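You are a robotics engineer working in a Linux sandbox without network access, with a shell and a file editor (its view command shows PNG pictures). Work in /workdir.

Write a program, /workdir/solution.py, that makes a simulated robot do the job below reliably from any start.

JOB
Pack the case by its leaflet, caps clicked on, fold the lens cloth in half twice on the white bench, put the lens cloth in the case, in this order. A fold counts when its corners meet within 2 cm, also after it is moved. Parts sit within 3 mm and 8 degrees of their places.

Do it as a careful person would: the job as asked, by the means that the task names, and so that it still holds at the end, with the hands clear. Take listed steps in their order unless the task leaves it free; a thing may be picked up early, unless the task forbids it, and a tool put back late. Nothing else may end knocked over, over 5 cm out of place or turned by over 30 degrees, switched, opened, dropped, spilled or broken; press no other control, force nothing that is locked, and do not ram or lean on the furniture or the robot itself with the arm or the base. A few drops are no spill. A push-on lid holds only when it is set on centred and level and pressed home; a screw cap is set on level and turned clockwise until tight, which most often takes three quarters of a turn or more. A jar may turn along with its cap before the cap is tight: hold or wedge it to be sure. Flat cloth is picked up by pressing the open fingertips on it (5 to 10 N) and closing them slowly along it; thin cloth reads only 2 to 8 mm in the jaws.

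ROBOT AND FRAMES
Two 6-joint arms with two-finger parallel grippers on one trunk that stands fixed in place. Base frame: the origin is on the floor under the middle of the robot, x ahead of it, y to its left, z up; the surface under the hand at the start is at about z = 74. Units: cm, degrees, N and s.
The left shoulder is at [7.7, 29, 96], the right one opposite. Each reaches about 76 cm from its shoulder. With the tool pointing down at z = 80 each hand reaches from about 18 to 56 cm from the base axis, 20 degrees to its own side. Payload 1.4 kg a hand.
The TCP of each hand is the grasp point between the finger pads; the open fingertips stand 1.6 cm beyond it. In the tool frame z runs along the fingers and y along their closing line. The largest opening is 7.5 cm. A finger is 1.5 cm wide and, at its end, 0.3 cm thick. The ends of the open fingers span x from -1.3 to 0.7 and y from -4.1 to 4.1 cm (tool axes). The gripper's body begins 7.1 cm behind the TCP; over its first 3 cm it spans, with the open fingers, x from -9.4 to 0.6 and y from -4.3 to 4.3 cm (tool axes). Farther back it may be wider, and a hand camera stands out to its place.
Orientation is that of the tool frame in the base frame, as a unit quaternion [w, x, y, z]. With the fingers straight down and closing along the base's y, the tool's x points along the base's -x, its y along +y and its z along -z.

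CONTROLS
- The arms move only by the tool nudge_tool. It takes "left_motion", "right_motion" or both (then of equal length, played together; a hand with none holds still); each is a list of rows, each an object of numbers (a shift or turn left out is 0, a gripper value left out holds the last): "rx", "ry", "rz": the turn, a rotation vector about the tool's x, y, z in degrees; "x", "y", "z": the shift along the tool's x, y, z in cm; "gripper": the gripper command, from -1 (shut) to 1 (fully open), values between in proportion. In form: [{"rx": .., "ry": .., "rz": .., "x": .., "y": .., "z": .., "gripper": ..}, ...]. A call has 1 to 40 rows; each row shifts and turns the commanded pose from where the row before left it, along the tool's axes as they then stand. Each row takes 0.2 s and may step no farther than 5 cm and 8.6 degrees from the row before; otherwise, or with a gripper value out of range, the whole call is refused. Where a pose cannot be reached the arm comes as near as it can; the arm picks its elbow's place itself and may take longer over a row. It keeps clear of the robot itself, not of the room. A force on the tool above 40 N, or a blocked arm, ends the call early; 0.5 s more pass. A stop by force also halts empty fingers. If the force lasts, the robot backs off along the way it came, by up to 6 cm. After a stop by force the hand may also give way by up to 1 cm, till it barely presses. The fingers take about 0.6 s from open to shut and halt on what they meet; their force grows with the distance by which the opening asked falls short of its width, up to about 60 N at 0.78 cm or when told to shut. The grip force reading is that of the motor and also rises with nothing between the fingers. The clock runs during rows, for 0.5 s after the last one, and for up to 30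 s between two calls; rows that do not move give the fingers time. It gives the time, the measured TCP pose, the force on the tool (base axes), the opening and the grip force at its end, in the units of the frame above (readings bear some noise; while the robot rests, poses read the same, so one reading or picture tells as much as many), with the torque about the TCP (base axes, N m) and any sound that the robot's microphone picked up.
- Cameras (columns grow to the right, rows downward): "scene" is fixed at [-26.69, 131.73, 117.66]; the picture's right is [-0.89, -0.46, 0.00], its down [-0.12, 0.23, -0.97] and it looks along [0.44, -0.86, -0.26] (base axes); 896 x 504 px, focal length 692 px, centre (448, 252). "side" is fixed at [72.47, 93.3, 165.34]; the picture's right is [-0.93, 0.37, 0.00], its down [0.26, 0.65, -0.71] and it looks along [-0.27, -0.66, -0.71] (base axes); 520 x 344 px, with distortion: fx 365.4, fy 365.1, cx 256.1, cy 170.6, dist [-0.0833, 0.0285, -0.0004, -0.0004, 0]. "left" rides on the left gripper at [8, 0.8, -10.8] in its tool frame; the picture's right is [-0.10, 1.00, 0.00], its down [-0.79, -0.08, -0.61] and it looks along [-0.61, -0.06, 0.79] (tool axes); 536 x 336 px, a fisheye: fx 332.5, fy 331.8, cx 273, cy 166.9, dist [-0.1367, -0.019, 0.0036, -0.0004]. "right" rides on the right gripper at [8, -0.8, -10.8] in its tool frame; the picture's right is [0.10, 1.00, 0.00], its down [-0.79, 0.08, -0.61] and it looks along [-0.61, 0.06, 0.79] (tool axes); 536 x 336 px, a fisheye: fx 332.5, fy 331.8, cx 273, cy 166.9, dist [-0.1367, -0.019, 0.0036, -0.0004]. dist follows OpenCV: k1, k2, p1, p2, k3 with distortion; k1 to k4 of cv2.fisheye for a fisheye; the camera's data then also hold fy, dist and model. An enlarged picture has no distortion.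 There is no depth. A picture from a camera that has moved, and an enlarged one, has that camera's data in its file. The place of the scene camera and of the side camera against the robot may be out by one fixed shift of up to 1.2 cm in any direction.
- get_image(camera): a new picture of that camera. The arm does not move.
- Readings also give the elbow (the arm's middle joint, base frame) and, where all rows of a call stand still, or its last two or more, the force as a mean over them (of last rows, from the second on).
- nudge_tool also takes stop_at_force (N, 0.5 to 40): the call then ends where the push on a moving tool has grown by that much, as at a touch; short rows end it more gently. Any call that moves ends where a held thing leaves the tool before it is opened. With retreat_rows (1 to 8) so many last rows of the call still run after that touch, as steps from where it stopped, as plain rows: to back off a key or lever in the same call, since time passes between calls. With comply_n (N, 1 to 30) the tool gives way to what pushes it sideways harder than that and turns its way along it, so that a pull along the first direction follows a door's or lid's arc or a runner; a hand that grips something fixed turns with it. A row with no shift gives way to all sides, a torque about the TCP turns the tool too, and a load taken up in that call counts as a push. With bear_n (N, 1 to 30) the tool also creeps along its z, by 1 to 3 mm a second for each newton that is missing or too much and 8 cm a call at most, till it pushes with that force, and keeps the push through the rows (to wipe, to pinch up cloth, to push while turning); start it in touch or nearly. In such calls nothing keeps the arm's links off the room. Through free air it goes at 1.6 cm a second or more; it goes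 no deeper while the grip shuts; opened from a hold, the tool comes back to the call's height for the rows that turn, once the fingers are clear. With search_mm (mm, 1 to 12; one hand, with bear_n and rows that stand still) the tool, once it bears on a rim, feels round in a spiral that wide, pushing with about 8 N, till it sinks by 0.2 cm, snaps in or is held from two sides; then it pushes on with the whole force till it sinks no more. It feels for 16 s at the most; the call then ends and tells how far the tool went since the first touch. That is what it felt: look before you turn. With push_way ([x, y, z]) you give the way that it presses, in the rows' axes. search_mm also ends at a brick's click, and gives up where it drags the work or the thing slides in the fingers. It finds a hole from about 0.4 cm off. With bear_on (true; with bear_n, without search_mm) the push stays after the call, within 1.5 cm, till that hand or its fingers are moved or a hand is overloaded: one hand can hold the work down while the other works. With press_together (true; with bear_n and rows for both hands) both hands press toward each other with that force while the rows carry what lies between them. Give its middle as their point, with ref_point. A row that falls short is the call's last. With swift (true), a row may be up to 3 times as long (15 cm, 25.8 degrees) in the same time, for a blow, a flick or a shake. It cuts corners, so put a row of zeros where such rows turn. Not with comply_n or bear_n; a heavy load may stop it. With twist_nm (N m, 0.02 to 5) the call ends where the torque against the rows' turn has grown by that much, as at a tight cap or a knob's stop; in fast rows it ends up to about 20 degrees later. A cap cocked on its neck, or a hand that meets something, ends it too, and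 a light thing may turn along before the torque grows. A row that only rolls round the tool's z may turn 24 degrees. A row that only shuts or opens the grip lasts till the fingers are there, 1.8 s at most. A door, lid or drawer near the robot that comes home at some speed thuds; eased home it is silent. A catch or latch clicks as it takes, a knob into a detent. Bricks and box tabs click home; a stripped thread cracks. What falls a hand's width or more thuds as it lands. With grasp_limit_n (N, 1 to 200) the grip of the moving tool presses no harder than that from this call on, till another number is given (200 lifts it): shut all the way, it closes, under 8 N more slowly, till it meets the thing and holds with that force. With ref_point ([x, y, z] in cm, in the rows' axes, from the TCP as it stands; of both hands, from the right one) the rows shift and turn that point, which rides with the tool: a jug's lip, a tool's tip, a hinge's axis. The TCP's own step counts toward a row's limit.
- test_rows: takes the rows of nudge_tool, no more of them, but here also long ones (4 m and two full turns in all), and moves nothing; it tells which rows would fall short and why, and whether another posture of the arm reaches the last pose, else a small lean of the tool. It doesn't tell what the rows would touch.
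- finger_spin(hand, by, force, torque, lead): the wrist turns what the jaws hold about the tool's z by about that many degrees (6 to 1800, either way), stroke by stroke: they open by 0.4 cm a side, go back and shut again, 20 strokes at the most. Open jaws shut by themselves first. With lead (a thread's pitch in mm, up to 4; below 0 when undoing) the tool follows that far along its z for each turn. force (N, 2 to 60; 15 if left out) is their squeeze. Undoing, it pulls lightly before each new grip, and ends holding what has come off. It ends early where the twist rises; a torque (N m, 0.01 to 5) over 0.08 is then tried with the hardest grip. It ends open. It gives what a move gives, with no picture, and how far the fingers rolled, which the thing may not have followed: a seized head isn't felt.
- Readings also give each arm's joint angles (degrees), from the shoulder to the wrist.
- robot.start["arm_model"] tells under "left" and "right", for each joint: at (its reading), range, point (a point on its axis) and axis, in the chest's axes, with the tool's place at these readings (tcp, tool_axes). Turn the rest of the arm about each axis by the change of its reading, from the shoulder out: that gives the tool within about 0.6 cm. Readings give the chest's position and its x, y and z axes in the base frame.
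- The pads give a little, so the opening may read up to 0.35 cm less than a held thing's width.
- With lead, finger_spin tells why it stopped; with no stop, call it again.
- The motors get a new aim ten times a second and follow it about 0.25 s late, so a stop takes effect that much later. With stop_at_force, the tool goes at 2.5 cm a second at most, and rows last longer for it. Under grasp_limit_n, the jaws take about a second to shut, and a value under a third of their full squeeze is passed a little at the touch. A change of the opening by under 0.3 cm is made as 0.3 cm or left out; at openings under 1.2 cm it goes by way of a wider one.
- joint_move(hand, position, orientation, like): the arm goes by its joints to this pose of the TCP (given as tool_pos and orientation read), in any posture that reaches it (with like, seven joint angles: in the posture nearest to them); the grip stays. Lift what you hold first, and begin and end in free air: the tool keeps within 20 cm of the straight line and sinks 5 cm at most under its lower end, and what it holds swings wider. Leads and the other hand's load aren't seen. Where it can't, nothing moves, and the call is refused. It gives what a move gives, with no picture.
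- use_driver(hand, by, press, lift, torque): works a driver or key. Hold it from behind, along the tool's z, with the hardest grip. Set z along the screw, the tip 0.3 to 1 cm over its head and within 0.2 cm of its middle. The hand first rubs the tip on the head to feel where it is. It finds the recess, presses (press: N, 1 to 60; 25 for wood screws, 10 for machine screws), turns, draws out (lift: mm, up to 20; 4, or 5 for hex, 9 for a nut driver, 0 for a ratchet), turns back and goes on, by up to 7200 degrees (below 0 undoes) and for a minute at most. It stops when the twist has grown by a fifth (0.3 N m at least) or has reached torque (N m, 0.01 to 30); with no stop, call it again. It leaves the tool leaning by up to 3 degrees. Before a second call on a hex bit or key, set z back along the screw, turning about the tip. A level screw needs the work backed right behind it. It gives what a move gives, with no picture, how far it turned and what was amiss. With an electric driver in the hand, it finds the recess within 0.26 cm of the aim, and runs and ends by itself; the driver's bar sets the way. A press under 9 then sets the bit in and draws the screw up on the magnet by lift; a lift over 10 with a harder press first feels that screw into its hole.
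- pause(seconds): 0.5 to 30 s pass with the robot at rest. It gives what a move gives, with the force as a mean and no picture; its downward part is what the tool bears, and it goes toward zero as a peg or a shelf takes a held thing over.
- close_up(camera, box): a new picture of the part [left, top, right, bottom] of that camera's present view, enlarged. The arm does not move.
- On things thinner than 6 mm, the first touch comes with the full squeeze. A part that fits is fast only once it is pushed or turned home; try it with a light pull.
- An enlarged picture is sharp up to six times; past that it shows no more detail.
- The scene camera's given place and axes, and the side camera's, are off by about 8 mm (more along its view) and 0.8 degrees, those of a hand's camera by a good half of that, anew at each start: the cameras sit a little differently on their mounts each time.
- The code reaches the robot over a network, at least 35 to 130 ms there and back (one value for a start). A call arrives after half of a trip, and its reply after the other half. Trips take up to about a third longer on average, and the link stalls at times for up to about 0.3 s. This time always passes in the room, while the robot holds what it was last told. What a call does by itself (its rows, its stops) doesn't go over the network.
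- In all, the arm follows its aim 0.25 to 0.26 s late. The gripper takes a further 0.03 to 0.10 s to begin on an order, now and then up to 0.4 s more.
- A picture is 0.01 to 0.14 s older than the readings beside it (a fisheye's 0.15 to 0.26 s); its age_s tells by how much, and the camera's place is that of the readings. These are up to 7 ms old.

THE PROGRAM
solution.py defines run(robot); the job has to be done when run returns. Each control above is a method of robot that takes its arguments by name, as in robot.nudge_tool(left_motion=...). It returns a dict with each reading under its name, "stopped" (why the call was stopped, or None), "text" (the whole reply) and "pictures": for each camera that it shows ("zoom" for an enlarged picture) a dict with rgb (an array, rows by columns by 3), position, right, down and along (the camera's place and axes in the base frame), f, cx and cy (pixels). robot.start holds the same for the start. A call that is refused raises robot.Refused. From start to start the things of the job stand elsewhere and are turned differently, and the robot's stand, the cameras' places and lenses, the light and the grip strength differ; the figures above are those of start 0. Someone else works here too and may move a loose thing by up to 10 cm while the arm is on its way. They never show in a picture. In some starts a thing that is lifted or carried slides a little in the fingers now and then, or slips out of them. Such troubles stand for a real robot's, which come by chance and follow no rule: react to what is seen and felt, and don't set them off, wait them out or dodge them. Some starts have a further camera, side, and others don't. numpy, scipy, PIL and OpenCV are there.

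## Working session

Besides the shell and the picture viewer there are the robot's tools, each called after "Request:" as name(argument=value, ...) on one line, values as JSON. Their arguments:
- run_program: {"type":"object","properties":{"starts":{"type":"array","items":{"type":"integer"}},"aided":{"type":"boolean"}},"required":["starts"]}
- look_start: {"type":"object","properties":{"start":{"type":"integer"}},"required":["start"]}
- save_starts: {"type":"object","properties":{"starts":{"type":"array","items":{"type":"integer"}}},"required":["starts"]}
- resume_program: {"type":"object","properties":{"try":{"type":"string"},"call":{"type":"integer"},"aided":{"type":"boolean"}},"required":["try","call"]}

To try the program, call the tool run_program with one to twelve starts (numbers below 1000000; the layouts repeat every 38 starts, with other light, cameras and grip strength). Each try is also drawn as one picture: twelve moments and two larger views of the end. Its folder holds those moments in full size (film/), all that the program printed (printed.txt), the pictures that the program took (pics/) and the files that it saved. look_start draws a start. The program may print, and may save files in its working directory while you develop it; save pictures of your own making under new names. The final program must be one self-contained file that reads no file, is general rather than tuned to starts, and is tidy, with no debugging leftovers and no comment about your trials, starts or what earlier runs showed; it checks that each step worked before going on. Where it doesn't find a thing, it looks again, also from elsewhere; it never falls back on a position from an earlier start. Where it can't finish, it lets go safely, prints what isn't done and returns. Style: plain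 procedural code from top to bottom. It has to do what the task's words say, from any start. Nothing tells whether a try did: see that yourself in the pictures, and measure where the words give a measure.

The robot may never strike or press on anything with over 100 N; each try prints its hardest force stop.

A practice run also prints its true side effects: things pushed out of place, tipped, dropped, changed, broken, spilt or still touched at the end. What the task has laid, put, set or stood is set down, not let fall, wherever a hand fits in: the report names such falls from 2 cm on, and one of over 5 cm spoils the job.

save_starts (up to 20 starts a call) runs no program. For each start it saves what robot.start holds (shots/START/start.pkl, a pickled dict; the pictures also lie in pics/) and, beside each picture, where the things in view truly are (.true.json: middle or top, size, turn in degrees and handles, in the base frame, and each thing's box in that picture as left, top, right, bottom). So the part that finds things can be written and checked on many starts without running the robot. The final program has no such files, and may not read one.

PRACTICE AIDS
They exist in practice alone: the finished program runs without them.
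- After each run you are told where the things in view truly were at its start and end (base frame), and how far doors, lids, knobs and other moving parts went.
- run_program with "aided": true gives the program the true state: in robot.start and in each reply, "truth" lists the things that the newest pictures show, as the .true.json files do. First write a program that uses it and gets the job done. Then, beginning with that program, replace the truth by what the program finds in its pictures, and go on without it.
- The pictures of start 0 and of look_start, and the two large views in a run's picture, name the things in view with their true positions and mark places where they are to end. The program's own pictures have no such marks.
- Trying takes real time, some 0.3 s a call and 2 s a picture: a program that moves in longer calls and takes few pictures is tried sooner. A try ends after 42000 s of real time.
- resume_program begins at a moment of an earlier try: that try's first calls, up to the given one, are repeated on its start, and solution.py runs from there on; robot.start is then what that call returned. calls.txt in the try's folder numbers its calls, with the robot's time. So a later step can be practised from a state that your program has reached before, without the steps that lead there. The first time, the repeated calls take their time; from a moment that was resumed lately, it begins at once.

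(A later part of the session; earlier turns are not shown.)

Request:
run_program(starts=[213,198,201,195,220,270,251,239,236,233,258,308], aided=true)

```text
start 213: the program ran to its end; ended at 231 s after 121 calls; force stops 0; side effects: none; picture: runs/071_start213/film.png
truly, at the start (base frame, cm): polish tin middle [35.1, -39.2, 75.6], turned 99.0 degrees; eye loupe middle [44.4, -17.0, 75.8], turned 0.0 degrees; lens brush middle [43.0, -9.6, 77.8], turned -24.0 degrees; dust blower middle [37.4, -20.7, 78.6], turned -95.0 degrees; swab tube middle [32.8, -27.6, 77.5], turned -59.0 degrees; lens cleaner middle [43.8, -31.3, 78.1], turned 73.0 degrees; cleaner cap middle [41.1, 3.3, 75.3], turned -56.0 degrees; swab cap middle [33.9, 7.1, 74.7], turned -25.0 degrees; polish cap middle [33.4, -12.1, 74.6], turned 20.0 degrees; lens cloth middle [51.1, 27.5, 74.0], its own corners [[40.8, 45.5, 74.1], [33.4, 18.4, 74.1], [60.6, 10.4, 74.1], [68.1, 37.5, 74.1]], 100% lying open; white bench top [64.0, 3.5, 74.0], turned -90.0 degrees; case top [58.0, -20.9, 74.5], turned -90.0 degrees; blue case middle [58.0, -14.5, 75.2], turned -90.0 degrees
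truly, at the end (base frame, cm): polish tin middle [35.1, -39.2, 75.6], turned 99.0 degrees; eye loupe middle [44.4, -17.0, 75.8], turned 0.0 degrees; lens brush middle [43.0, -9.6, 77.8], turned -24.0 degrees; dust blower middle [37.4, -20.7, 78.6], turned -95.0 degrees; swab tube middle [32.8, -27.6, 77.5], turned -59.0 degrees; lens cleaner middle [43.8, -31.3, 78.1], turned 73.0 degrees; cleaner cap middle [41.1, 3.3, 75.3], turned -56.0 degrees; swab cap middle [33.9, 7.1, 74.7], turned -25.0 degrees; polish cap middle [33.4, -12.1, 74.6], turned 20.0 degrees; lens cloth middle [47.2, 18.2, 74.5], its own corners [[53.1, 25.8, 74.1], [52.3, 26.1, 75.5], [52.2, 25.4, 75.4], [53.1, 23.8, 74.1]], 27% lying open; white bench top [64.0, 3.5, 74.0], turned -90.0 degrees; case top [58.0, -20.9, 74.5], turned -90.0 degrees; blue case middle [58.0, -14.5, 75.2], turned -90.0 degrees
{'roll': -30}
fold 1 gap 2.2 -0.0 shear 0.1 0.2
rel2 u [ 0.3 -0.6 -0.5  0.7] v [ 0.6  0.7  0.  -1.3] max 2.8

start 198: the program ran to its end; ended at 260 s after 135 calls; force stops 0; side effects: none; picture: runs/071_start198/film.png
truly, at the start (base frame, cm): polish tin middle [41.1, -10.8, 75.6], turned -3.0 degrees; eye loupe middle [34.8, -17.7, 75.8], turned 104.0 degrees; lens brush middle [42.3, -1.6, 77.8], turned 65.0 degrees; dust blower middle [47.3, -39.2, 78.6], turned 63.0 degrees; swab tube middle [33.3, -25.3, 77.5], turned -130.0 degrees; lens cleaner middle [42.4, -24.7, 78.1], turned -38.0 degrees; cleaner cap middle [41.7, 9.1, 75.3], turned -91.0 degrees; swab cap middle [32.6, 3.0, 74.7], turned 162.0 degrees; polish cap middle [43.9, -18.2, 74.6], turned 85.0 degrees; lens cloth middle [54.9, 33.3, 74.0], its own corners [[37.9, 45.0, 74.1],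 [43.1, 17.3, 74.1], [71.0, 22.0, 74.1], [65.9, 49.7, 74.1]], 100% lying open; white bench top [64.0, 8.5, 74.0], turned -90.0 degrees; case top [58.0, -15.9, 74.5], turned -90.0 degrees
truly, at the end (base frame, cm): polish tin middle [41.1, -10.8, 75.6], turned -3.0 degrees; eye loupe middle [34.8, -17.7, 75.8], turned 104.0 degrees; lens brush middle [42.3, -1.6, 77.8], turned 65.0 degrees; dust blower middle [47.3, -39.2, 78.6], turned 63.0 degrees; swab tube middle [33.3, -25.3, 77.5], turned -130.0 degrees; lens cleaner middle [42.4, -24.7, 78.1], turned -38.0 degrees; cleaner cap middle [41.7, 9.1, 75.3], turned -91.0 degrees; swab cap middle [32.6, 3.0, 74.7], turned 162.0 degrees; polish cap middle [43.9, -18.2, 74.6], turned 85.0 degrees; lens cloth middle [40.8, 23.7, 74.4], its own corners [[47.5, 30.7, 74.1], [47.1, 31.4, 74.9], [46.3, 31.4, 75.3], [47.4, 28.6, 74.1]], 28% lying open; white bench top [64.0, 8.5, 74.0], turned -90.0 degrees; case top [58.0, -15.9, 74.5], turned -90.0 degrees; blue case middle [58.0, -9.5, 75.2], turned -90.0 degrees; leaflet middle [82.6, 0.2, 87.3], turned -95.0 degrees
{'roll': -30}
fold 1 gap 2.4 0.2 shear -0.0 0.0
rel2 u [ 0.4 -0.  -0.8  0.4] v [ 0.2  0.9  0.8 -1.9] max 3.2

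start 201: the program ran to its end; ended at 247 s after 122 calls; force stops 0; side effects: none; picture: runs/071_start201/film.png
truly, at the start (base frame, cm): polish tin middle [38.0, -22.0, 75.6], turned -149.0 degrees; eye loupe middle [39.4, -46.9, 75.8], turned -65.0 degrees; lens brush middle [28.4, -19.5, 77.8], turned 173.0 degrees; dust blower middle [30.0, -39.6, 78.6], turned -156.0 degrees; swab tube middle [38.0, -32.6, 77.5], turned -173.0 degrees; lens cleaner middle [34.2, -14.1, 78.1], turned 105.0 degrees; cleaner cap middle [33.0, -5.1, 75.3], turned 153.0 degrees; swab cap middle [38.8, -6.2, 74.7], turned -56.0 degrees; polish cap middle [29.2, -28.3, 74.6], turned 79.0 degrees; lens cloth middle [51.2, 20.3, 74.0], its own corners [[39.4, 37.3, 74.1], [34.4, 9.7, 74.1], [62.2, 4.1, 74.1], [67.3, 31.7, 74.1]], 100% lying open; white bench top [59.0, -6.5, 74.0], turned -90.0 degrees; case top [53.0, -30.9, 74.5], turned -90.0 degrees; blue case middle [53.0, -24.5, 75.2], turned -90.0 degrees
truly, at the end (base frame, cm): polish tin middle [38.0, -22.0, 75.6], turned -149.0 degrees; eye loupe middle [39.4, -46.9, 75.8], turned -65.0 degrees; lens brush middle [28.4, -19.5, 77.8], turned 173.0 degrees; dust blower middle [30.0, -39.6, 78.6], turned -156.0 degrees; swab tube middle [38.0, -32.6, 77.5], turned -173.0 degrees; lens cleaner middle [34.2, -14.1, 78.1], turned 105.0 degrees; cleaner cap middle [33.0, -5.1, 75.3], turned 153.0 degrees; swab cap middle [38.8, -6.2, 74.7], turned -56.0 degrees; polish cap middle [29.2, -28.3, 74.6], turned 79.0 degrees; lens cloth middle [40.8, 11.0, 74.4], its own corners [[48.0, 18.0, 74.1], [46.8, 18.3, 75.0], [45.3, 18.4, 75.7], [47.8, 16.2, 74.1]], 27% lying open; white bench top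 [59.0, -6.5, 74.0], turned -90.0 degrees; case top [53.0, -30.9, 74.5], turned -90.0 degrees; blue case middle [53.0, -24.5, 75.2], turned -90.0 degrees
{'roll': -30}
fold 1 gap 1.8 0.2 shear -0.1 -0.1
rel2 u [ 1.  -0.2 -1.7  0.9] v [ 0.3  0.6  0.6 -1.5] max 3.7

start 195: the program ran to its end; ended at 260 s after 135 calls; force stops 0; side effects: none; picture: runs/071_start195/film.png
truly, at the start (base frame, cm): polish tin middle [38.4, -30.8, 75.6], turned 38.0 degrees; eye loupe middle [37.1, -14.2, 75.8], turned -1.0 degrees; lens brush middle [30.1, -13.9, 77.8], turned -83.0 degrees; dust blower middle [44.8, -44.4, 78.6], turned 178.0 degrees; swab tube middle [28.4, -23.6, 77.5], turned 72.0 degrees; lens cleaner middle [37.7, -4.5, 78.1], turned 145.0 degrees; cleaner cap middle [31.8, 7.7, 75.3], turned 27.0 degrees; swab cap middle [33.0, 2.2, 74.7], turned 22.0 degrees; polish cap middle [36.9, -22.5, 74.6], turned -29.0 degrees; lens cloth middle [47.9, 27.9, 74.0], its own corners [[32.5, 41.6, 74.1], [34.2, 13.5, 74.1], [62.5, 14.7, 74.1], [60.8, 42.8, 74.1]], 100% lying open; white bench top [59.0, 3.5, 74.0], turned -90.0 degrees; case top [53.0, -20.9, 74.5], turned -90.0 degrees; blue case middle [53.0, -14.5, 75.2], turned -90.0 degrees
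truly, at the end (base frame, cm): polish tin middle [38.4, -30.8, 75.6], turned 38.0 degrees; eye loupe middle [37.1, -14.2, 75.8], turned -1.0 degrees; lens brush middle [30.1, -13.9, 77.8], turned -83.0 degrees; dust blower middle [44.8, -44.4, 78.6], turned 178.0 degrees; swab tube middle [28.4, -23.6, 77.5], turned 72.0 degrees; lens cleaner middle [37.7, -4.5, 78.1], turned 145.0 degrees; cleaner cap middle [31.8, 7.7, 75.3], turned 27.0 degrees; swab cap middle [33.0, 2.2, 74.7], turned 22.0 degrees; polish cap middle [36.9, -22.5, 74.6], turned -29.0 degrees; lens cloth middle [40.9, 20.5, 74.4], its own corners [[49.1, 26.3, 74.1], [48.7, 26.1, 75.2], [47.5, 26.4, 74.6], [48.8, 24.2, 74.1]], 27% lying open; white bench top [59.0, 3.5, 74.0], turned -90.0 degrees; case top [53.0, -20.9, 74.5], turned -90.0 degrees; leaflet middle [76.2, -0.9, 87.3], turned -96.0 degrees; blue case middle [53.0, -14.5, 75.2], turned -90.0 degrees
{'roll': -45}
fold 1 gap 2.2 0.3 shear 0.0 0.2
rel2 u [ 0.5  0.1 -1.1  0.6] v [ 0.7  0.4  0.4 -1.5] max 2.6

start 220: the program ran to its end; ended at 233 s after 125 calls; force stops 0; side effects: none; picture: runs/071_start220/film.png
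truly, at the start (base frame, cm): polish tin middle [40.2, -47.1, 75.6], turned -83.0 degrees; eye loupe middle [38.0, -30.1, 75.8], turned 155.0 degrees; lens brush middle [36.6, -22.4, 77.8], turned -58.0 degrees; dust blower middle [31.2, -43.0, 78.6], turned -77.0 degrees; swab tube middle [24.5, -21.0, 77.5], turned 141.0 degrees; lens cleaner middle [35.8, -13.5, 78.1], turned 143.0 degrees; cleaner cap middle [41.7, -3.5, 75.3], turned -29.0 degrees; swab cap middle [30.8, -3.3, 74.7], turned 1.0 degrees; polish cap middle [30.8, -22.9, 74.6], turned -96.0 degrees; lens cloth middle [46.5, 15.8, 74.0], its own corners [[27.8, 24.5, 74.1], [37.6, -1.7, 74.1], [64.3, 7.4, 74.1], [54.6, 33.8, 74.1]], 100% lying open; white bench top [59.0, -6.5, 74.0], turned -90.0 degrees; case top [53.0, -30.9, 74.5], turned -90.0 degrees; blue case middle [53.0, -24.5, 75.2], turned -90.0 degrees
truly, at the end (base frame, cm): polish tin middle [40.2, -47.1, 75.6], turned -83.0 degrees; eye loupe middle [29.4, -31.8, 75.8], turned 157.0 degrees; lens brush middle [36.6, -22.4, 77.8], turned -58.0 degrees; dust blower middle [31.2, -43.0, 78.6], turned -77.0 degrees; swab tube middle [24.5, -21.0, 77.5], turned 141.0 degrees; lens cleaner middle [35.8, -13.5, 78.1], turned 143.0 degrees; cleaner cap middle [41.7, -3.5, 75.3], turned -29.0 degrees; swab cap middle [30.8, -3.3, 74.7], turned 1.0 degrees; polish cap middle [30.8, -22.9, 74.6], turned -96.0 degrees; lens cloth middle [39.0, 14.3, 74.4], its own corners [[44.0, 22.4, 74.1], [43.5, 23.0, 75.3], [42.1, 23.0, 74.7], [44.6, 20.4, 74.1]], 28% lying open; white bench top [59.0, -6.5, 74.0], turned -90.0 degrees; case top [53.0, -30.9, 74.5], turned -90.0 degrees; blue case middle [53.0, -24.5, 75.2], turned -90.0 degrees
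{'roll': -45}
fold 1 gap 2.0 -0.4 shear 0.5 0.2
rel2 u [ 0.5  0.  -1.3  0.8] v [ 0.1  0.8  1.  -1.9] max 3.7

start 270: the program ran to its end; ended at 228 s after 119 calls; force stops 0; side effects: none; picture: runs/071_start270/film.png
truly, at the start (base frame, cm): polish tin middle [31.2, -34.3, 75.6], turned -82.0 degrees; eye loupe middle [37.9, -22.4, 75.8], turned -93.0 degrees; lens brush middle [37.7, -28.2, 77.8], turned 51.0 degrees; dust blower middle [34.0, -43.2, 78.6], turned 106.0 degrees; swab tube middle [38.0, -8.8, 77.5], turned -84.0 degrees; lens cleaner middle [29.7, -26.4, 78.1], turned -116.0 degrees; cleaner cap middle [36.3, -3.0, 75.3], turned 171.0 degrees; swab cap middle [28.4, -4.0, 74.7], turned -64.0 degrees; polish cap middle [29.4, -19.3, 74.6], turned -78.0 degrees; lens cloth middle [47.6, 25.7, 74.0], its own corners [[33.2, 40.5, 74.1], [32.8, 12.4, 74.1], [61.1, 11.4, 74.1], [61.6, 39.5, 74.1]], 100% lying open; white bench top [59.0, -1.5, 74.0], turned -90.0 degrees; case top [53.0, -25.9, 74.5], turned -90.0 degrees; blue case middle [53.0, -19.5, 75.2], turned -90.0 degrees
truly, at the end (base frame, cm): polish tin middle [31.2, -34.3, 75.6], turned -82.0 degrees; eye loupe middle [37.9, -22.4, 75.8], turned -93.0 degrees; lens brush middle [37.7, -28.2, 77.8], turned 51.0 degrees; dust blower middle [34.0, -43.2, 78.6], turned 106.0 degrees; swab tube middle [38.0, -8.8, 77.5], turned -84.0 degrees; lens cleaner middle [29.7, -26.4, 78.1], turned -116.0 degrees; cleaner cap middle [36.3, -3.0, 75.3], turned 171.0 degrees; swab cap middle [28.4, -4.0, 74.7], turned -64.0 degrees; polish cap middle [29.4, -19.3, 74.6], turned -78.0 degrees; lens cloth middle [40.3, 18.9, 74.4], its own corners [[41.0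, 27.9, 74.1], [43.2, 28.3, 75.3], [42.2, 28.0, 74.2], [42.0, 26.3, 74.1]], 29% lying open; white bench top [59.0, -1.5, 74.0], turned -90.0 degrees; case top [53.0, -25.9, 74.5], turned -90.0 degrees
{'roll': -45}
fold 1 gap 2.1 -0.1 shear 0.1 0.2
rel2 u [-1.   1.2  0.2 -0.5] v [ 0.6  0.3  0.3 -1.2] max 2.6

start 251: the program ran to its end; ended at 250 s after 121 calls; force stops 0; side effects: none; picture: runs/071_start251/film.png
truly, at the start (base frame, cm): polish tin middle [35.1, -39.2, 75.6], turned 99.0 degrees; eye loupe middle [44.4, -17.0, 75.8], turned 0.0 degrees; lens brush middle [43.0, -9.6, 77.8], turned -24.0 degrees; dust blower middle [37.4, -20.7, 78.6], turned -95.0 degrees; swab tube middle [32.8, -27.6, 77.5], turned -59.0 degrees; lens cleaner middle [43.8, -31.3, 78.1], turned 73.0 degrees; cleaner cap middle [41.1, 3.3, 75.3], turned -56.0 degrees; swab cap middle [33.9, 7.1, 74.7], turned -25.0 degrees; polish cap middle [33.4, -12.1, 74.6], turned 20.0 degrees; lens cloth middle [51.1, 27.5, 74.0], its own corners [[40.8, 45.5, 74.1], [33.4, 18.4, 74.1], [60.6, 10.4, 74.1], [68.1, 37.5, 74.1]], 100% lying open; white bench top [64.0, 3.5, 74.0], turned -90.0 degrees; case top [58.0, -20.9, 74.5], turned -90.0 degrees; blue case middle [58.0, -14.5, 75.2], turned -90.0 degrees
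truly, at the end (base frame, cm): polish tin middle [35.1, -39.2, 75.6], turned 99.0 degrees; eye loupe middle [44.4, -17.0, 75.8], turned 0.0 degrees; lens brush middle [43.0, -9.6, 77.8], turned -24.0 degrees; dust blower middle [37.4, -20.7, 78.6], turned -95.0 degrees; swab tube middle [32.8, -27.6, 77.5], turned -59.0 degrees; lens cleaner middle [43.8, -31.3, 78.1], turned 73.0 degrees; cleaner cap middle [41.1, 3.3, 75.3], turned -56.0 degrees; swab cap middle [33.9, 7.1, 74.7], turned -25.0 degrees; polish cap middle [33.4, -12.1, 74.6], turned 20.0 degrees; lens cloth middle [43.5, 19.5, 74.4], its own corners [[51.5, 24.8, 74.1], [50.2, 24.0, 74.9], [50.2, 25.6, 75.3], [50.7, 24.9, 74.1]], 28% lying open; white bench top [64.0, 3.5, 74.0], turned -90.0 degrees; case top [58.0, -20.9, 74.5], turned -90.0 degrees; blue case middle [58.0, -14.5, 75.2], turned -90.0 degrees
{'roll': 30}
fold 1 gap -0.5 -0.1 shear -0.8 -0.7
rel2 u [ 0.8 -0.3 -0.6  0. ] v [ 0.1 -0.9  0.7  0.1] max 1.9

start 239: the program ran to its end; ended at 247 s after 127 calls; force stops 0; side effects: none; picture: runs/071_start239/film.png
truly, at the start (base frame, cm): polish tin middle [38.0, -22.0, 75.6], turned -149.0 degrees; eye loupe middle [39.4, -46.9, 75.8], turned -65.0 degrees; lens brush middle [28.4, -19.5, 77.8], turned 173.0 degrees; dust blower middle [30.0, -39.6, 78.6], turned -156.0 degrees; swab tube middle [38.0, -32.6, 77.5], turned -173.0 degrees; lens cleaner middle [34.2, -14.1, 78.1], turned 105.0 degrees; cleaner cap middle [33.0, -5.1, 75.3], turned 153.0 degrees; swab cap middle [38.8, -6.2, 74.7], turned -56.0 degrees; polish cap middle [29.2, -28.3, 74.6], turned 79.0 degrees; lens cloth middle [51.2, 20.3, 74.0], its own corners [[39.4, 37.3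, 74.1], [34.4, 9.7, 74.1], [62.2, 4.1, 74.1], [67.3, 31.7, 74.1]], 100% lying open; white bench top [59.0, -6.5, 74.0], turned -90.0 degrees; case top [53.0, -30.9, 74.5], turned -90.0 degrees; blue case middle [53.0, -24.5, 75.2], turned -90.0 degrees
truly, at the end (base frame, cm): polish tin middle [38.0, -22.0, 75.6], turned -149.0 degrees; eye loupe middle [39.4, -46.9, 75.8], turned -65.0 degrees; lens brush middle [28.4, -19.5, 77.8], turned 173.0 degrees; dust blower middle [30.0, -39.6, 78.6], turned -156.0 degrees; swab tube middle [38.0, -32.6, 77.5], turned -173.0 degrees; lens cleaner middle [34.2, -14.1, 78.1], turned 105.0 degrees; cleaner cap middle [33.0, -5.1, 75.3], turned 153.0 degrees; swab cap middle [38.8, -6.2, 74.7], turned -56.0 degrees; polish cap middle [29.2, -28.3, 74.6], turned 79.0 degrees; lens cloth middle [42.4, 17.2, 74.4], its own corners [[50.1, 22.8, 74.1], [50.8, 22.2, 74.4], [49.3, 23.1, 75.3], [48.9, 22.6, 74.1]], 29% lying open; white bench top [59.0, -6.5, 74.0], turned -90.0 degrees; case top [53.0, -30.9, 74.5], turned -90.0 degrees; blue case middle [53.0, -24.5, 75.2], turned -90.0 degrees
{'roll': 30}
fold 1 gap -0.1 -0.2 shear -0.8 -0.7
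rel2 u [ 0.3  1.1 -0.5 -0.8] v [ 0.2 -0.3  0.3 -0.2] max 2.0

start 236: the program ran to its end; ended at 276 s after 136 calls; force stops 0; side effects: none; picture: runs/071_start236/film.png
truly, at the start (base frame, cm): polish tin middle [41.2, -10.8, 75.6], turned -3.0 degrees; eye loupe middle [34.8, -17.7, 75.8], turned 104.0 degrees; lens brush middle [42.3, -1.6, 77.8], turned 65.0 degrees; dust blower middle [47.3, -39.2, 78.6], turned 63.0 degrees; swab tube middle [33.3, -25.2, 77.5], turned -130.0 degrees; lens cleaner middle [42.4, -24.7, 78.1], turned -38.0 degrees; cleaner cap middle [41.7, 9.1, 75.3], turned -91.0 degrees; swab cap middle [32.6, 3.0, 74.7], turned 162.0 degrees; polish cap middle [43.9, -18.2, 74.6], turned 85.0 degrees; lens cloth middle [54.9, 33.3, 74.0], its own corners [[37.9, 45.0, 74.1], [43.0, 17.3, 74.1], [71.0, 22.0, 74.1], [65.9, 49.7, 74.1]], 100% lying open; white bench top [64.0, 8.5, 74.0], turned -90.0 degrees; case top [58.0, -15.9, 74.5], turned -90.0 degrees; blue case middle [58.0, -9.5, 75.2], turned -90.0 degrees
truly, at the end (base frame, cm): polish tin middle [41.2, -10.8, 75.6], turned -3.0 degrees; eye loupe middle [34.8, -17.7, 75.8], turned 104.0 degrees; lens brush middle [42.3, -1.6, 77.8], turned 65.0 degrees; dust blower middle [47.3, -39.2, 78.6], turned 63.0 degrees; swab tube middle [33.3, -25.2, 77.5], turned -130.0 degrees; lens cleaner middle [42.4, -24.7, 78.1], turned -38.0 degrees; cleaner cap middle [41.7, 9.1, 75.3], turned -91.0 degrees; swab cap middle [32.6, 3.0, 74.7], turned 162.0 degrees; polish cap middle [43.9, -18.2, 74.6], turned 85.0 degrees; lens cloth middle [41.1, 23.9, 74.4], its own corners [[47.7, 31.0, 74.2], [47.9, 30.5, 75.2], [46.9, 30.9, 75.4], [47.0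, 30.3, 74.1]], 27% lying open; white bench top [64.0, 8.5, 74.0], turned -90.0 degrees; case top [58.0, -15.9, 74.5], turned -90.0 degrees; blue case middle [58.0, -9.5, 75.2], turned -90.0 degrees; leaflet middle [82.6, 0.2, 87.3], turned -95.0 degrees
None
fold 1 gap 0.5 -0.3 shear -0.4 -0.4
rel2 u [ 0.3  0.5 -0.5 -0.4] v [ 0.3 -0.1  0.2 -0.4] max 1.4

start 233: the program ran to its end; ended at 282 s after 133 calls; force stops 0; side effects: none; picture: runs/071_start233/film.png
truly, at the start (base frame, cm): polish tin middle [38.4, -30.8, 75.6], turned 38.0 degrees; eye loupe middle [37.1, -14.2, 75.8], turned -1.0 degrees; lens brush middle [30.1, -13.9, 77.8], turned -83.0 degrees; dust blower middle [44.8, -44.4, 78.6], turned 178.0 degrees; swab tube middle [28.4, -23.6, 77.5], turned 72.0 degrees; lens cleaner middle [37.7, -4.5, 78.1], turned 145.0 degrees; cleaner cap middle [31.8, 7.7, 75.3], turned 27.0 degrees; swab cap middle [33.0, 2.2, 74.7], turned 22.0 degrees; polish cap middle [36.9, -22.5, 74.6], turned -29.0 degrees; lens cloth middle [47.9, 27.9, 74.0], its own corners [[32.5, 41.6, 74.1], [34.2, 13.5, 74.1], [62.5, 14.7, 74.1], [60.8, 42.8, 74.1]], 100% lying open; white bench top [59.0, 3.5, 74.0], turned -90.0 degrees; case top [53.0, -20.9, 74.5], turned -90.0 degrees; blue case middle [53.0, -14.5, 75.2], turned -90.0 degrees
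truly, at the end (base frame, cm): polish tin middle [33.0, -33.4, 75.6], turned 38.0 degrees; eye loupe middle [37.1, -14.2, 75.8], turned -1.0 degrees; lens brush middle [30.1, -13.9, 77.8], turned -83.0 degrees; dust blower middle [44.8, -44.4, 78.6], turned 178.0 degrees; swab tube middle [28.4, -23.6, 77.5], turned 72.0 degrees; lens cleaner middle [37.7, -4.5, 78.1], turned 145.0 degrees; cleaner cap middle [31.8, 7.7, 75.3], turned 27.0 degrees; swab cap middle [33.0, 2.2, 74.7], turned 22.0 degrees; polish cap middle [36.9, -22.5, 74.6], turned -29.0 degrees; lens cloth middle [44.7, 20.1, 74.5], its own corners [[52.5, 28.3, 74.1], [50.3, 28.6, 74.4], [41.7, 16.6, 74.6], [52.6, 25.2, 74.1]], 30% lying open; white bench top [59.0, 3.5, 74.0], turned -90.0 degrees; case top [53.0, -20.9, 74.5], turned -90.0 degrees; leaflet middle [76.2, -0.9, 87.3], turned -96.0 degrees; blue case middle [53.0, -14.5, 75.2], turned -90.0 degrees
None
fold 1 gap 0.6 0.1 shear -0.8 -0.7
rel2 u [ 2.4  0.2 -5.8  3.1] v [ 4.2  4.1 -9.5  1.2] max 15.9

start 258: the program ran to its end; ended at 230 s after 118 calls; force stops 0; side effects: none; picture: runs/071_start258/film.png
truly, at the start (base frame, cm): polish tin middle [40.2, -47.1, 75.6], turned -83.0 degrees; eye loupe middle [38.0, -30.1, 75.8], turned 155.0 degrees; lens brush middle [36.6, -22.4, 77.8], turned -58.0 degrees; dust blower middle [31.2, -43.0, 78.6], turned -77.0 degrees; swab tube middle [24.5, -21.0, 77.5], turned 141.0 degrees; lens cleaner middle [35.8, -13.5, 78.1], turned 143.0 degrees; cleaner cap middle [41.7, -3.5, 75.3], turned -29.0 degrees; swab cap middle [30.8, -3.3, 74.7], turned 1.0 degrees; polish cap middle [30.8, -22.9, 74.6], turned -96.0 degrees; lens cloth middle [46.5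, 15.8, 74.0], its own corners [[27.8, 24.5, 74.1], [37.6, -1.7, 74.1], [64.3, 7.4, 74.1], [54.6, 33.8, 74.1]], 100% lying open; white bench top [59.0, -6.5, 74.0], turned -90.0 degrees; case top [53.0, -30.9, 74.5], turned -90.0 degrees; blue case middle [53.0, -24.5, 75.2], turned -90.0 degrees
truly, at the end (base frame, cm): polish tin middle [40.2, -47.1, 75.6], turned -83.0 degrees; eye loupe middle [38.0, -30.1, 75.8], turned 155.0 degrees; lens brush middle [36.6, -22.4, 77.8], turned -58.0 degrees; dust blower middle [31.2, -43.0, 78.6], turned -77.0 degrees; swab tube middle [24.5, -21.0, 77.5], turned 141.0 degrees; lens cleaner middle [35.8, -13.5, 78.1], turned 143.0 degrees; cleaner cap middle [41.7, -3.5, 75.3], turned -29.0 degrees; swab cap middle [30.8, -3.3, 74.7], turned 1.0 degrees; polish cap middle [30.8, -22.9, 74.6], turned -96.0 degrees; lens cloth middle [39.9, 12.9, 74.5], its own corners [[45.0, 20.5, 74.2], [44.4, 21.1, 75.2], [43.8, 21.3, 75.5], [44.8, 20.3, 74.1]], 28% lying open; white bench top [59.0, -6.5, 74.0], turned -90.0 degrees; case top [53.0, -30.9, 74.5], turned -90.0 degrees; blue case middle [53.0, -24.5, 75.2], turned -90.0 degrees
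None
fold 1 gap -0.0 -0.3 shear -0.4 -0.6
rel2 u [ 0.5 -0.1 -0.6  0.2] v [-0.4  0.3  0.6 -0.5] max 2.0

start 308: the program ran to its end; ended at 243 s after 119 calls; force stops 0; side effects: none; picture: runs/071_start308/film.png
truly, at the start (base frame, cm): polish tin middle [31.2, -34.3, 75.6], turned -82.0 degrees; eye loupe middle [37.9, -22.4, 75.8], turned -93.0 degrees; lens brush middle [37.7, -28.2, 77.8], turned 51.0 degrees; dust blower middle [34.0, -43.2, 78.6], turned 106.0 degrees; swab tube middle [38.0, -8.8, 77.5], turned -84.0 degrees; lens cleaner middle [29.7, -26.4, 78.1], turned -116.0 degrees; cleaner cap middle [36.3, -3.0, 75.3], turned 171.0 degrees; swab cap middle [28.4, -4.0, 74.7], turned -64.0 degrees; polish cap middle [29.4, -19.3, 74.6], turned -78.0 degrees; lens cloth middle [47.6, 25.7, 74.0], its own corners [[33.2, 40.5, 74.1], [32.8, 12.4, 74.1], [61.1, 11.4, 74.1], [61.6, 39.5, 74.1]], 100% lying open; white bench top [59.0, -1.5, 74.0], turned -90.0 degrees; case top [53.0, -25.9, 74.5], turned -90.0 degrees; blue case middle [53.0, -19.5, 75.2], turned -90.0 degrees
truly, at the end (base frame, cm): polish tin middle [31.2, -34.3, 75.6], turned -82.0 degrees; eye loupe middle [37.9, -22.4, 75.8], turned -93.0 degrees; lens brush middle [37.7, -28.2, 77.8], turned 51.0 degrees; dust blower middle [34.0, -43.2, 78.6], turned 106.0 degrees; swab tube middle [38.0, -8.8, 77.5], turned -84.0 degrees; lens cleaner middle [29.7, -26.4, 78.1], turned -116.0 degrees; cleaner cap middle [36.3, -3.0, 75.3], turned 171.0 degrees; swab cap middle [28.4, -4.0, 74.7], turned -64.0 degrees; polish cap middle [29.4, -19.3, 74.6], turned -78.0 degrees; lens cloth middle [39.7, 18.6, 74.4], its own corners [[40.9, 28.0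, 74.1], [40.7, 28.2, 75.4], [40.0, 27.8, 75.6], [41.4, 26.6, 74.1]], 29% lying open; white bench top [59.0, -1.5, 74.0], turned -90.0 degrees; case top [53.0, -25.9, 74.5], turned -90.0 degrees
None
fold 1 gap 1.6 -0.1 shear -0.1 -0.1
rel2 u [ 0.2  0.1 -0.7  0.3] v [ 0.3  0.5  0.4 -1.2] max 2.4
```

```bash
cd /workdir/dev; cat p3.py dbg.py cx.py rx.py y0.py y3.py; tail -3 ../runs/071_start258/calls.txt | cut -c1-150
```

```text
# ---------------------------------------------------------------- moving the arms

SLACK = np.array([.15, .9, .3, .45, .45, .4])       # degrees by which each joint trails its command
STIFFNESS = np.array([1.4, 1.4, 1.4, .175, .175, .175])     # N m per degree


def call(tool_name, **arguments):
    W['reply'] = getattr(W['robot'], tool_name)(**arguments)
    W['heard'] += ' '.join(line for line in W['reply']['text'].split('\n') if line.startswith('heard'))
    return W['reply']


def path_to(A, B, step=3.0, turn=6.0, least=1):
    """Poses along the straight way from A to B, without A."""
    v = between(A, B)
    n = max(least, int(np.ceil(max(norm(v[:3]) / step, norm(v[3:]) / turn))))
    return [A @ twist(v * k / n) for k in range(1, n + 1)]


def paths_to(starts, ends, step=3.0, turn=6.0):
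    """Straight ways for each hand in ends, all with the same number of poses."""
    n = max(len(path_to(starts[hand], T, step, turn)) for hand, T in ends.items())
    return {hand: path_to(starts[hand], T, step, turn, n) for hand, T in ends.items()}


def send(angles, widths=None, **how):
    """Commands each hand through its list of joint angles; tells whether all rows ran."""
    poses, grips = {hand: [W['command'][hand]] for hand in angles}, []
    for i, row in enumerate(zip(*angles.values())):
        ways = paths_to({hand: way[-1] for hand, way in poses.items()},
                        {hand: forward(hand, q) for hand, q in zip(angles, row)}, 4.9, 8.4)
        for hand, way in ways.items():
            poses[hand] += way
        grips += [{} if widths is None else {'gripper': float(min(2 * widths[i] / FULL_OPEN - 1, 1))}] * len(way)
    for i in range(0, len(grips), 40):
        rows = {hand + '_motion': [dict(zip(('x', 'y', 'z', 'rx', 'ry', 'rz'), map(float, between(A, B))), **grip)
                                   for A, B, grip in zip(way[i:], way[i + 1:], grips[i:i + 40])]
                for hand, way in poses.items()}
        reply = call('nudge_tool', **rows, **how, grasp_limit_n=max(W['squeeze'][hand] for hand in angles))
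        for hand, way in poses.items():
            W['command'][hand] = way[:i + 41][-1]
            if reply['stopped'] or how or 'out of reach' in reply['text']:
                anchor(hand, read_pose(hand))
        if reply['stopped']:
            return False
    return True


def learn_sag(hand, before):
    """Updates the middle of each joint's dead band from a move in free air that began at these angles."""
    q, sag = read_joints(hand), W['sag'][hand]
    lag = joints_for(hand, W['command'][hand]) - q
    found = np.where(abs(q - before) > .12, lag - SLACK * np.sign(q - before), np.clip(sag, lag - SLACK, lag + SLACK))
    W['sag'][hand] = np.clip(sag + .3 * (found - sag), -1.5, 1.5)


def motor_angles(hand, T):
    """What the joints read when the tool really is at the pose, or as near to it as they go."""
    low, high = LIMITS[:, 0] + [1, 1, 16, 1, 1, 1], LIMITS[:, 1] - 1
    q = real = np.clip(joints_for(hand, T), low, high)
    for _ in range(4):
        q = np.clip(real - joint_error(hand, steering(hand, q)), low, high)
    return q


def anchor(hand, command):
    """Commands a pose by the joints, after which the commanded pose is known exactly."""
    call('joint_move', hand=hand, position=command[:3, 3].tolist(),
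         orientation=np.roll(Rotation.from_matrix(command[:3, :3]).as_quat(), 1).tolist())
    W['command'][hand] = command


def follow(ways, width=None, **how):
    """Runs each hand along its list of poses, each joint's command leading by its dead band."""
    angles = {}
    for hand, poses in ways.items():
        q = np.array([read_joints(hand)] + [motor_angles(hand, T) for T in poses])
        angles[hand] = q[1:] + W['sag'][hand] + SLACK * np.tanh(np.diff(q, axis=0) / .05)
    return send(angles, None if width is None else np.broadcast_to(width, len(poses)), **how)


def glide(hand, T, step=3.0, width=None):
    return follow({hand: path_to(tool_now(hand), T, step, 2.5 * step)}, width)


def set_fingers(hand, widths):
    """Runs the fingers through the widths while the arm's command stays."""
    return send({hand: [joints_for(hand, W['command'][hand])] * len(widths)}, widths)


def miss_of(hand, goal, grip):
    """Shift and turn (base axes) still needed to bring the frame grip, which rides on the tool, to the goal."""
    now = tool_now(hand) @ grip
    v = between(now, goal)
    return np.r_[now[:3, :3] @ v[:3], now[:3, :3] @ v[3:]]


def settle(hand, goal, grip=np.eye(4), within=(.1, .1, .2, 1.5, 1.5, 3), tries=8):
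    """Brings the frame grip to the goal although the joints stick and slip, by moving few of them at a time."""
    extra = np.zeros(6)
    for _ in range(tries):
        miss = miss_of(hand, goal, grip) / within
        if max(norm(miss[:2]), *abs(miss[2:])) < 1:
            return True
        q = read_joints(hand)
        now = tool_now(hand)
        J = jacobian(hand, joints_for(hand, now), shift(*(now @ grip)[:3, 3])) / np.array(within)[:, None]
        options = []
        for subset in range(1, 64):
            moving = np.array([subset >> i & 1 for i in range(6)], bool)
            K = J * moving
            step = np.linalg.solve(K.T @ K + .05 * np.eye(6), K.T @ miss)
            step = np.sign(step) * np.maximum(abs(step), np.minimum(SLACK, .3))
            options.append((((miss - K @ step) ** 2).sum() + ((K * np.minimum(SLACK, .3) / 2) ** 2).sum(), step))
        step = min(options, key=lambda option: option[0])[1]
        if not send({hand: [q + step + W['sag'][hand] + np.sign(step) * (SLACK + extra)]}):
            return False
        learn_sag(hand, q)
        stuck = (step != 0) & ((read_joints(hand) - q) * np.sign(step) < .12)
        extra = np.where(stuck, np.minimum(extra + .1, .6), 0)
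    return False


# ---------------------------------------------------------------- keeping clear

def hand_points(width):
    """Points on the outside of the fingers, the palm, the wrist and the camera, in the tool frame."""
    points = []
    for z in (1.6, 1, .3, -.5, -1.5, -2.8, -4.2, -5.6, -7.1):
        front, thick = -.9 + .98 * (z - 1.6), .35 + .22 * (1.6 - z)
        points += [(x, s * (width / 2 + y), z) for x in np.linspace(front, .7, 2 + int((.7 - front) / 1.3))
                   for y in (0, thick) for s in (1, -1)]
    points += [(x, y, z) for x in np.linspace(-9.4, .7, 6) for y in np.linspace(-4.5, 4.5, 7) for z in (-7.1, -10.1)]
    points += [(-4.4 + r * np.cos(t), r * np.sin(t), z) for r, z in ((3.2, -13), (4.5, -16), (4.5, -20), (4.5, -24))
               for t in np.arange(12) * np.pi / 6]
    points += [(x, y, z) for x in (2.5, 4.5, 6.5, 8.3, 10.2) for y in (-2.3, -.8, .8, 2.3) for z in (-10.2, -13)]
    return np.array(points)


def part_points(name):
    return np.vstack([ring_points(0, 0, z, r, 1)[:, :3] for z, r in SHAPE[name] if r > 0])


def obstacles(points, skip=()):
    """For each of the blocks and discs that the scene is made of: how far beside it the points lie, and its top."""
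    def beside(xy, middle, half):
        return np.maximum(abs(xy[..., 0] - middle[0]) - half[0], abs(xy[..., 1] - middle[1]) - half[1])

    yield beside(points, (0, 0), (17, 45)), 85.5                        # the robot's own beam and shoulders
    yield np.hypot(points[..., 0] - 6.5, abs(points[..., 1]) - 30) - 5.5, 140.0
    for name, T in W['scene'].items():
        if name == 'case':
            local = apply(inv(T), points)
            edge = beside(local, (0, 0), CASE_HALF)
            yield edge, BENCH + FOAM_TOP
            yield abs(edge + .18) - .18, BENCH + CASE_RIM
            yield beside(local, (0, 3.08), (CASE_HALF[0], .18)), BENCH + DIVIDER
            for front, top in ((13, 4), (14.5, 8), (16, 13), (18, 28)):     # the leaflet leans back behind the case
                yield beside(local, (front + 20, 3), (20, 28)), BENCH + top
        elif name not in skip:
            outline = np.vstack([SHAPE[name], (SHAPE[name][1:] + SHAPE[name][:-1]) / 2])
            if T[2, 2] > .95:
                distance = norm(points[..., :2] - T[:2, 3])
                for z, r in outline:
                    if ((outline >= (z, r)).all(1)).sum() == 1:
                        yield distance - r, T[2, 3] + z
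            else:
                for z, r in outline:
                    middle = apply(T, [0, 0, z])
                    yield norm(points[..., :2] - middle[:2]) - r, middle[2] + r * norm(T[:2, 2])


def floor_under(points, margin, skip=()):
    """The height of the highest thing within the margin of each point, seen from above."""
    height = np.full(points.shape[:-1], BENCH)
    for distance, top in obstacles(points, skip):
        height[(distance < margin) & (height < top)] = top
    return height


def floor_map(margin, skip=()):
    return floor_under(grid_points(*[np.arange(-100, 100, .4)] * 2), margin, skip).reshape(500, 500)


def on_map(heights, points):
    return heights[tuple(np.clip(points[..., i] * 2.5 + 250.5, 0, 499).astype(int) for i in (0, 1))]


def crowding(clouds, skip=()):
    """For each cloud of points a cost that grows as it nears things; about 1 where it all but touches one."""
    cost = np.exp((BENCH - clouds[..., 2].min(-1)) / .3)
    for distance, top in obstacles(clouds, skip):
        cost += np.exp(np.minimum(-np.maximum(distance, clouds[..., 2] - top).min(-1) / .3, 9))
    return cost


def placed_points(poses, points):
    return np.einsum('nij,kj->nki', poses[:, :3, :3], points) + poses[:, None, :3, 3]


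def heading(T):
    """Yaw and pitch of a tool pose."""
    yaw = np.degrees(np.arctan2(-T[0, 1], T[1, 1]))
    along = rot([0, 0, -yaw]) @ T[:3, 2]
    return np.array([yaw, np.degrees(np.arctan2(along[0], -along[2]))])


def route(hand, A, B, width, load=()):
    """Poses from A to B along the lowest and shortest curve that clears everything, or None.

    load is a held thing's name and points on it, in the tool frame.
    """
    points = np.vstack([hand_points(width), *load[1:]])
    qa, qb = joints_for(hand, A), joints_for(hand, B)
    t = np.linspace(0, 1, 20 + int(max(norm(B[:2, 3] - A[:2, 3]), norm(qb - qa) / 4)))[:, None]
    poses = np.array([forward(hand, q) for q in qa + t * (qb - qa)])
    cloud = placed_points(poses, points) - poses[:, None, :3, 3]
    pulls = np.array([(0, 0)] + [(r * np.cos(a), r * np.sin(a)) for r in (10, 24) for a in np.arange(8) * np.pi / 4])
    ways = (A[:2, 3] + t * t * (3 - 2 * t) * (B[:2, 3] - A[:2, 3]) + 3 * t * (1 - t) ** 2 * pulls[:, None, None]
            + 3 * t * t * (1 - t) * pulls[:, None]).reshape(-1, len(t), 2)
    run = np.cumsum(norm(np.diff(ways, axis=1, prepend=ways[:, :1])), 1)
    swept = ways[:, :, None] + cloud[..., :2]
    poses, options = np.tile(poses, (len(ways), 1, 1, 1)), []
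    for margin, penalty in ((1.5, 0), (.9, 4), (.4, 10)):
        need = (on_map(floor_map(margin, load[:1]), swept) + margin - cloud[..., 2]).max(-1)
        need = np.maximum(need, min(A[2, 3], B[2, 3]))
        need[:, [0, -1]] = np.maximum(need[:, [0, -1]], [A[2, 3], B[2, 3]])
        heights = (need[:, None] - np.maximum(abs(run[..., None] - run[:, None]) - 1.2, 0)).max(-1)
        poses[..., :3, 3] = np.dstack([ways, heights])
        room = joint_room(hand, poses).min(1)
        cost = (penalty + .12 * run[:, -1] + heights.max(1) / 2 + heights.mean(1) / 2 + np.maximum(4 - room, 0) / 2
                + np.where(room > -2, 0, np.inf))
        options.append((cost.min(), poses[cost.argmin()].copy()))
        if cost.min() < heights.min() + 12:
            break
    cost, poses = min(options, key=lambda option: option[0])
    if np.isinf(cost):
        return None
    poses = np.array([A] + path_to(A, poses[0], .5) + list(poses) + path_to(poses[-1], B, .5))
    rows = np.cumsum(np.maximum(norm(np.diff(poses[:, :3, 3], axis=0)) / (2 if load else 3),
                                abs(np.diff(joints_for(hand, poses), axis=0)).max(1) / 7))
    return list(poses[1:][np.diff(np.floor(rows), prepend=0) > 0]) + [B]


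def travel(hand, T, width=None, load=()):
    poses = route(hand, tool_now(hand), T, max(opening(hand), width or 0), load)
    if poses is None:
        raise Trouble('there is no free way for the %s hand' % hand)
    if not follow({hand: poses}, width):
        raise Trouble('the %s hand met something on its way' % hand)


def park(hand):
    travel(hand, tool([24, 46 * SIDE[hand], 100], 35 * SIDE[hand], 0))




import pickle,os,time,traceback,inspect,sys
np.set_printoptions(precision=2,suppress=True,linewidth=180)
LOG=open('log.txt','w');VIEWS=[];CALLS=[]
def log(*a): print(*a,file=LOG,flush=True)
def begin(robot):
    W.update({'robot':robot,'reply':robot.start,'scene':{},'offset':{h:np.zeros(6) for h in SIDE},'drift':{h:np.zeros(3) for h in SIDE},'mount':{h:np.eye(4) for h in SIDE},'command':{},'sag':{h:np.zeros(6) for h in SIDE},'squeeze':{h:200 for h in SIDE},'heard':'','last view':{},'open view':{},'active':None})
def pack_view(v):
    v={k:a for k,a in v.items() if k not in('free','hulls')};v['image']=cv2.imencode('.png',(v['image']*v['white']).round().astype(np.uint8))[1];return v
def who(k=2): return sys._getframe(k).f_code.co_name
_make_view=make_view
def make_view(*a):
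    v=_make_view(*a);v['id']=len(VIEWS);v['scene']=dict(W['scene']);v['n']=len(CALLS);VIEWS.append(pack_view(v));CALLS.append(None);return v
_call=call
def call(tool_name,**a):
    r=_call(tool_name,**a);CALLS.append({k:v for k,v in r.items() if k not in('pictures','truth')})
    extra=[l for l in r['text'].split('\n') if l.strip() and not l.startswith(('left_','right_','chest','time_s','left joints allow','right joints allow','stops so far'))]
    if r['stopped'] or extra: log('   !',len(CALLS),r['stopped'],' '.join(extra)[:200])
    return r
_fit=fit
def fit(views,name,guess,spread,reaches):
    r=_fit(views,name,guess,spread,reaches)
    if who() not in('see_case','align','find_parts'): log(f'   fit v{views[0].get("id")} {name} {r[1]:.2f} {r[2]}',between(guess,r[0]),who(3 if who()=='see_part' else 2))
    return r
_settle=settle
def settle(hand,goal,grip=np.eye(4),*a,**k):
    n=len(CALLS);ok=_settle(hand,goal,grip,*a,**k);log('   settle',ok,len(CALLS)-n,miss_of(hand,goal,grip));return ok
_plan_move=plan_move
def plan_move(name,goal):
    r=_plan_move(name,goal);log(len(CALLS),W['reply']['time_s'],'PLAN',name,r[0],'pitch',heading(r[1])[1].round(),'z',r[1][2,3].round(1),r[2],r[3],'' if r[4] is goal else r[4][:3,3]);return r
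_see_held=see_held
def see_held(hand,name,grip,goal_from):
    g,goal=_see_held(hand,name,grip,goal_from);P=tool_now(hand)@g;log('   held-goal',P[:3,3]-goal[:3,3],'tilt',np.degrees(P[:2,2]),np.degrees(goal[:2,2]),who());return g,goal
_rise_over=rise_over
def rise_over(hand,*a):
    r=_rise_over(hand,*a);log('   rise',round(r,2),'w',opening(hand),W['reply'][hand+'_gripper_force']);return r
def dump():
    pickle.dump((VIEWS,{k:W[k] for k in W if k in('scene','offset','mount','drift','cloth','edge')},CALLS),open('d.pkl','wb'))
import glob
START=int(os.getcwd().split('start')[-1]) if 'start' in os.getcwd() else 0
def save(tag,im): cv2.imwrite(f'z{len(glob.glob("z*.png")):02d}_{tag}.png',im)
def true_cloth(tag=None,pic=False):
    r=W['robot'].get_image(camera='scene');t=[t for t in r.get('truth',[]) if t['name']=='lens cloth']
    if not t: return None
    c=np.array(t[0]['own_corners'])
    if tag: log(tag,c.round(1).tolist(),'open',t[0]['lies_open'],'top',t[0]['top_z'],'gaps',np.array([norm(c[i]-c[i-1]) for i in range(4)]).round(1))
    if pic:
        p=r['pictures']['scene'];e=np.r_[c.mean(0)[:2],79]-p['position'];u=p['cx']+p['f']*(e@p['right'])/(e@p['along']);v=p['cy']+p['f']*(e@p['down'])/(e@p['along']);u=int(np.clip(u,130,766));v=int(np.clip(v,80,424))
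        save(tag,W['robot'].close_up(camera='scene',box=[u-130,v-80,u+130,v+80])['pictures']['zoom']['rgb'][...,::-1])
    return c
def shot(tag,hand):
    v=look(hand);save(tag+hand[0],(v['image']*v['white']).clip(0,255).astype(np.uint8)[:,60:480,::-1]);return v
def topdump(tag,views,outline):
    im,seen=top_view(views);im=(im[...,::-1]*190).clip(0,255).astype(np.uint8);c=outline.mean(0);i,j=int((c[0]-10)/CELL),int((c[1]+55)/CELL)
    im=np.pad(im,((90,90),(90,90),(0,0)))[i+20:i+160,j+20:j+160][::-1,::-1];save(tag,cv2.resize(im,None,fx=2,fy=2))
    R=rectangle(outline);log(tag,'rect',R[0],np.array(R[1:]),len(views))
def spread(tag,pic=False):
    c=true_cloth(None if not pic else tag,pic);d=norm(c[:,None]-c[None]);log('  ',tag,'adj',np.array([d[i,i-1] for i in range(4)]).round(1),'diag',round(d[0,2],1),round(d[1,3],1),'mean',c.mean(0).round(1));return c
def resume(robot,run):
    begin(robot);_,S,_=pickle.load(open(f'/workdir/runs/{run}/d.pkl','rb'));W.update(S);W['front']=W['scene']['case'][0,3]-28.3
    for h in SIDE: anchor(h,read_pose(h))
    for h in SIDE:
        W['open view'][h]=look(h)
def state(tag,hands=SIDE,pic=False):
    true_cloth(tag,pic);log('   tips',*[fingertips(h) for h in hands],*[opening(h) for h in hands],*[np.array(W['reply'][h+'_wrist_force']) for h in hands])
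def note(tag): pass
FR={};H=['left']
def uv(tag,pic=False):
    r=true_cloth();c=r[:,:2]-FR['o'];d=norm(r[:,None]-r[None])
    if pic: scenepic(tag,(r.mean(0)+fingertips(H[0]))/2)
    t=fingertips(H[0]);log(f'{tag:8s} u',(c@FR['u']).round(1),'v',(c@FR['v']).round(1),'z',(r[:,2]-74).round(1),'max',d.max().round(1),'w',opening(H[0]),'tip',np.r_[(t[:2]-FR['o'])@np.c_[FR['u'],FR['v']],t[2]-74].round(1));return r
def scenepic(tag,at,cam=None,half=(110,95)):
    cam=cam or ('side' if 'side' in W['robot'].start.get('pictures',{}) and 0 else 'scene')
    p=W['robot'].get_image(camera=cam)['pictures'][cam];e=at-p['position'];u=p['cx']+p['f']*(e@p['right'])/(e@p['along']);v=p['cy']+p['f']*(e@p['down'])/(e@p['along']);h,w=p['rgb'].shape[:2];a,b=half;u=int(np.clip(u,a,w-a));v=int(np.clip(v,b,h-b))
    save(tag,W['robot'].close_up(camera=cam,box=[u-a,v-b,u+a,v+b])['pictures']['zoom']['rgb'][...,::-1])
def zoom(tag,r=7,back=2,hand=None):
    hand=hand or H[0];v=look(hand);z=close_look(v,apply(tool_now(hand),[back,0,1.0]),r);save(tag,(z['image']*z['white']).clip(0,255).astype(np.uint8)[...,::-1])
def touch(hand,down,force):
    glide(hand,shift(z=1.2)@down,1.5);settle(hand,shift(z=1.2)@down,within=(.2,.2,.4,.7,.7,3));glide(hand,shift(z=-.2)@down,.4);bear_down(hand,force);W['squeeze'][hand]=200
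def sweep(hand,C,widths,offsets):
    return send({hand:[joints_for(hand,shift(*o)@C) for o in offsets]},widths)
TR={}
def st(tag,pic=False):
    r=true_cloth() if 'o' in FR else None
    if r is None: return
    M=np.c_[FR['u'],FR['v']];c=(r[:,:2]-FR['o'])@M;d=norm(r[:,None]-r[None])
    tp=[np.r_[(fingertips(h)[:2]-FR['o'])@M,fingertips(h)[2]-74].round(1) for h in SIDE]
    log(f'{tag:7s} u',c[:,0].round(1),'v',c[:,1].round(1),'z',(r[:,2]-74).round(1),'max',d.max().round(1),'w',opening('left'),opening('right'),*tp,len(CALLS))
    if pic: scenepic(tag,r.mean(0)+[-4,-6,2],half=(85,50))
    return r
def frame2():
    c=true_cloth()
    if c is None: return
    c=c[:,:2];u=unit(c[0]+c[3]-c[1]-c[2]);FR.update(u=u,v=direction(bearing(u)+90),o=c[2],k=2);log('o',c[2],bearing(u));st('strip')
def note(tag):
    if type(tag)==tuple:
        if tag[0] in('fold','drag','aim','cost') or tag[0]=='pair' and tag[1]>6: log(*tag)
    elif tag.endswith('2') or tag in('nipped','left'):
        r=st(tag,tag in FR.get('pics',()))
        if tag in('rel2','left') and r is not None:
            c=(r[:,:2]-r[:,:2].mean(0))@np.c_[FR['u'],FR['v']];print(tag,'u',c[:,0].round(1),'v',c[:,1].round(1),'max',norm(r[:,None]-r[None]).max().round(1))
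    elif tag=='rel':
        c=true_cloth()
        if c is None: return
        U=unit((c[1]+c[2]-c[0]-c[3])[:2]);u,v=c[:,:2]@U,c[:,:2]@direction(bearing(U)-90)
        print('fold 1 gap %.1f %.1f shear %.1f %.1f'%(v[0]-v[3],v[1]-v[2],u[0]-u[3],u[1]-u[2]))
116 222.1 s get_image
117 222.2 s close_up
118 229.7 s nudge_tool
```

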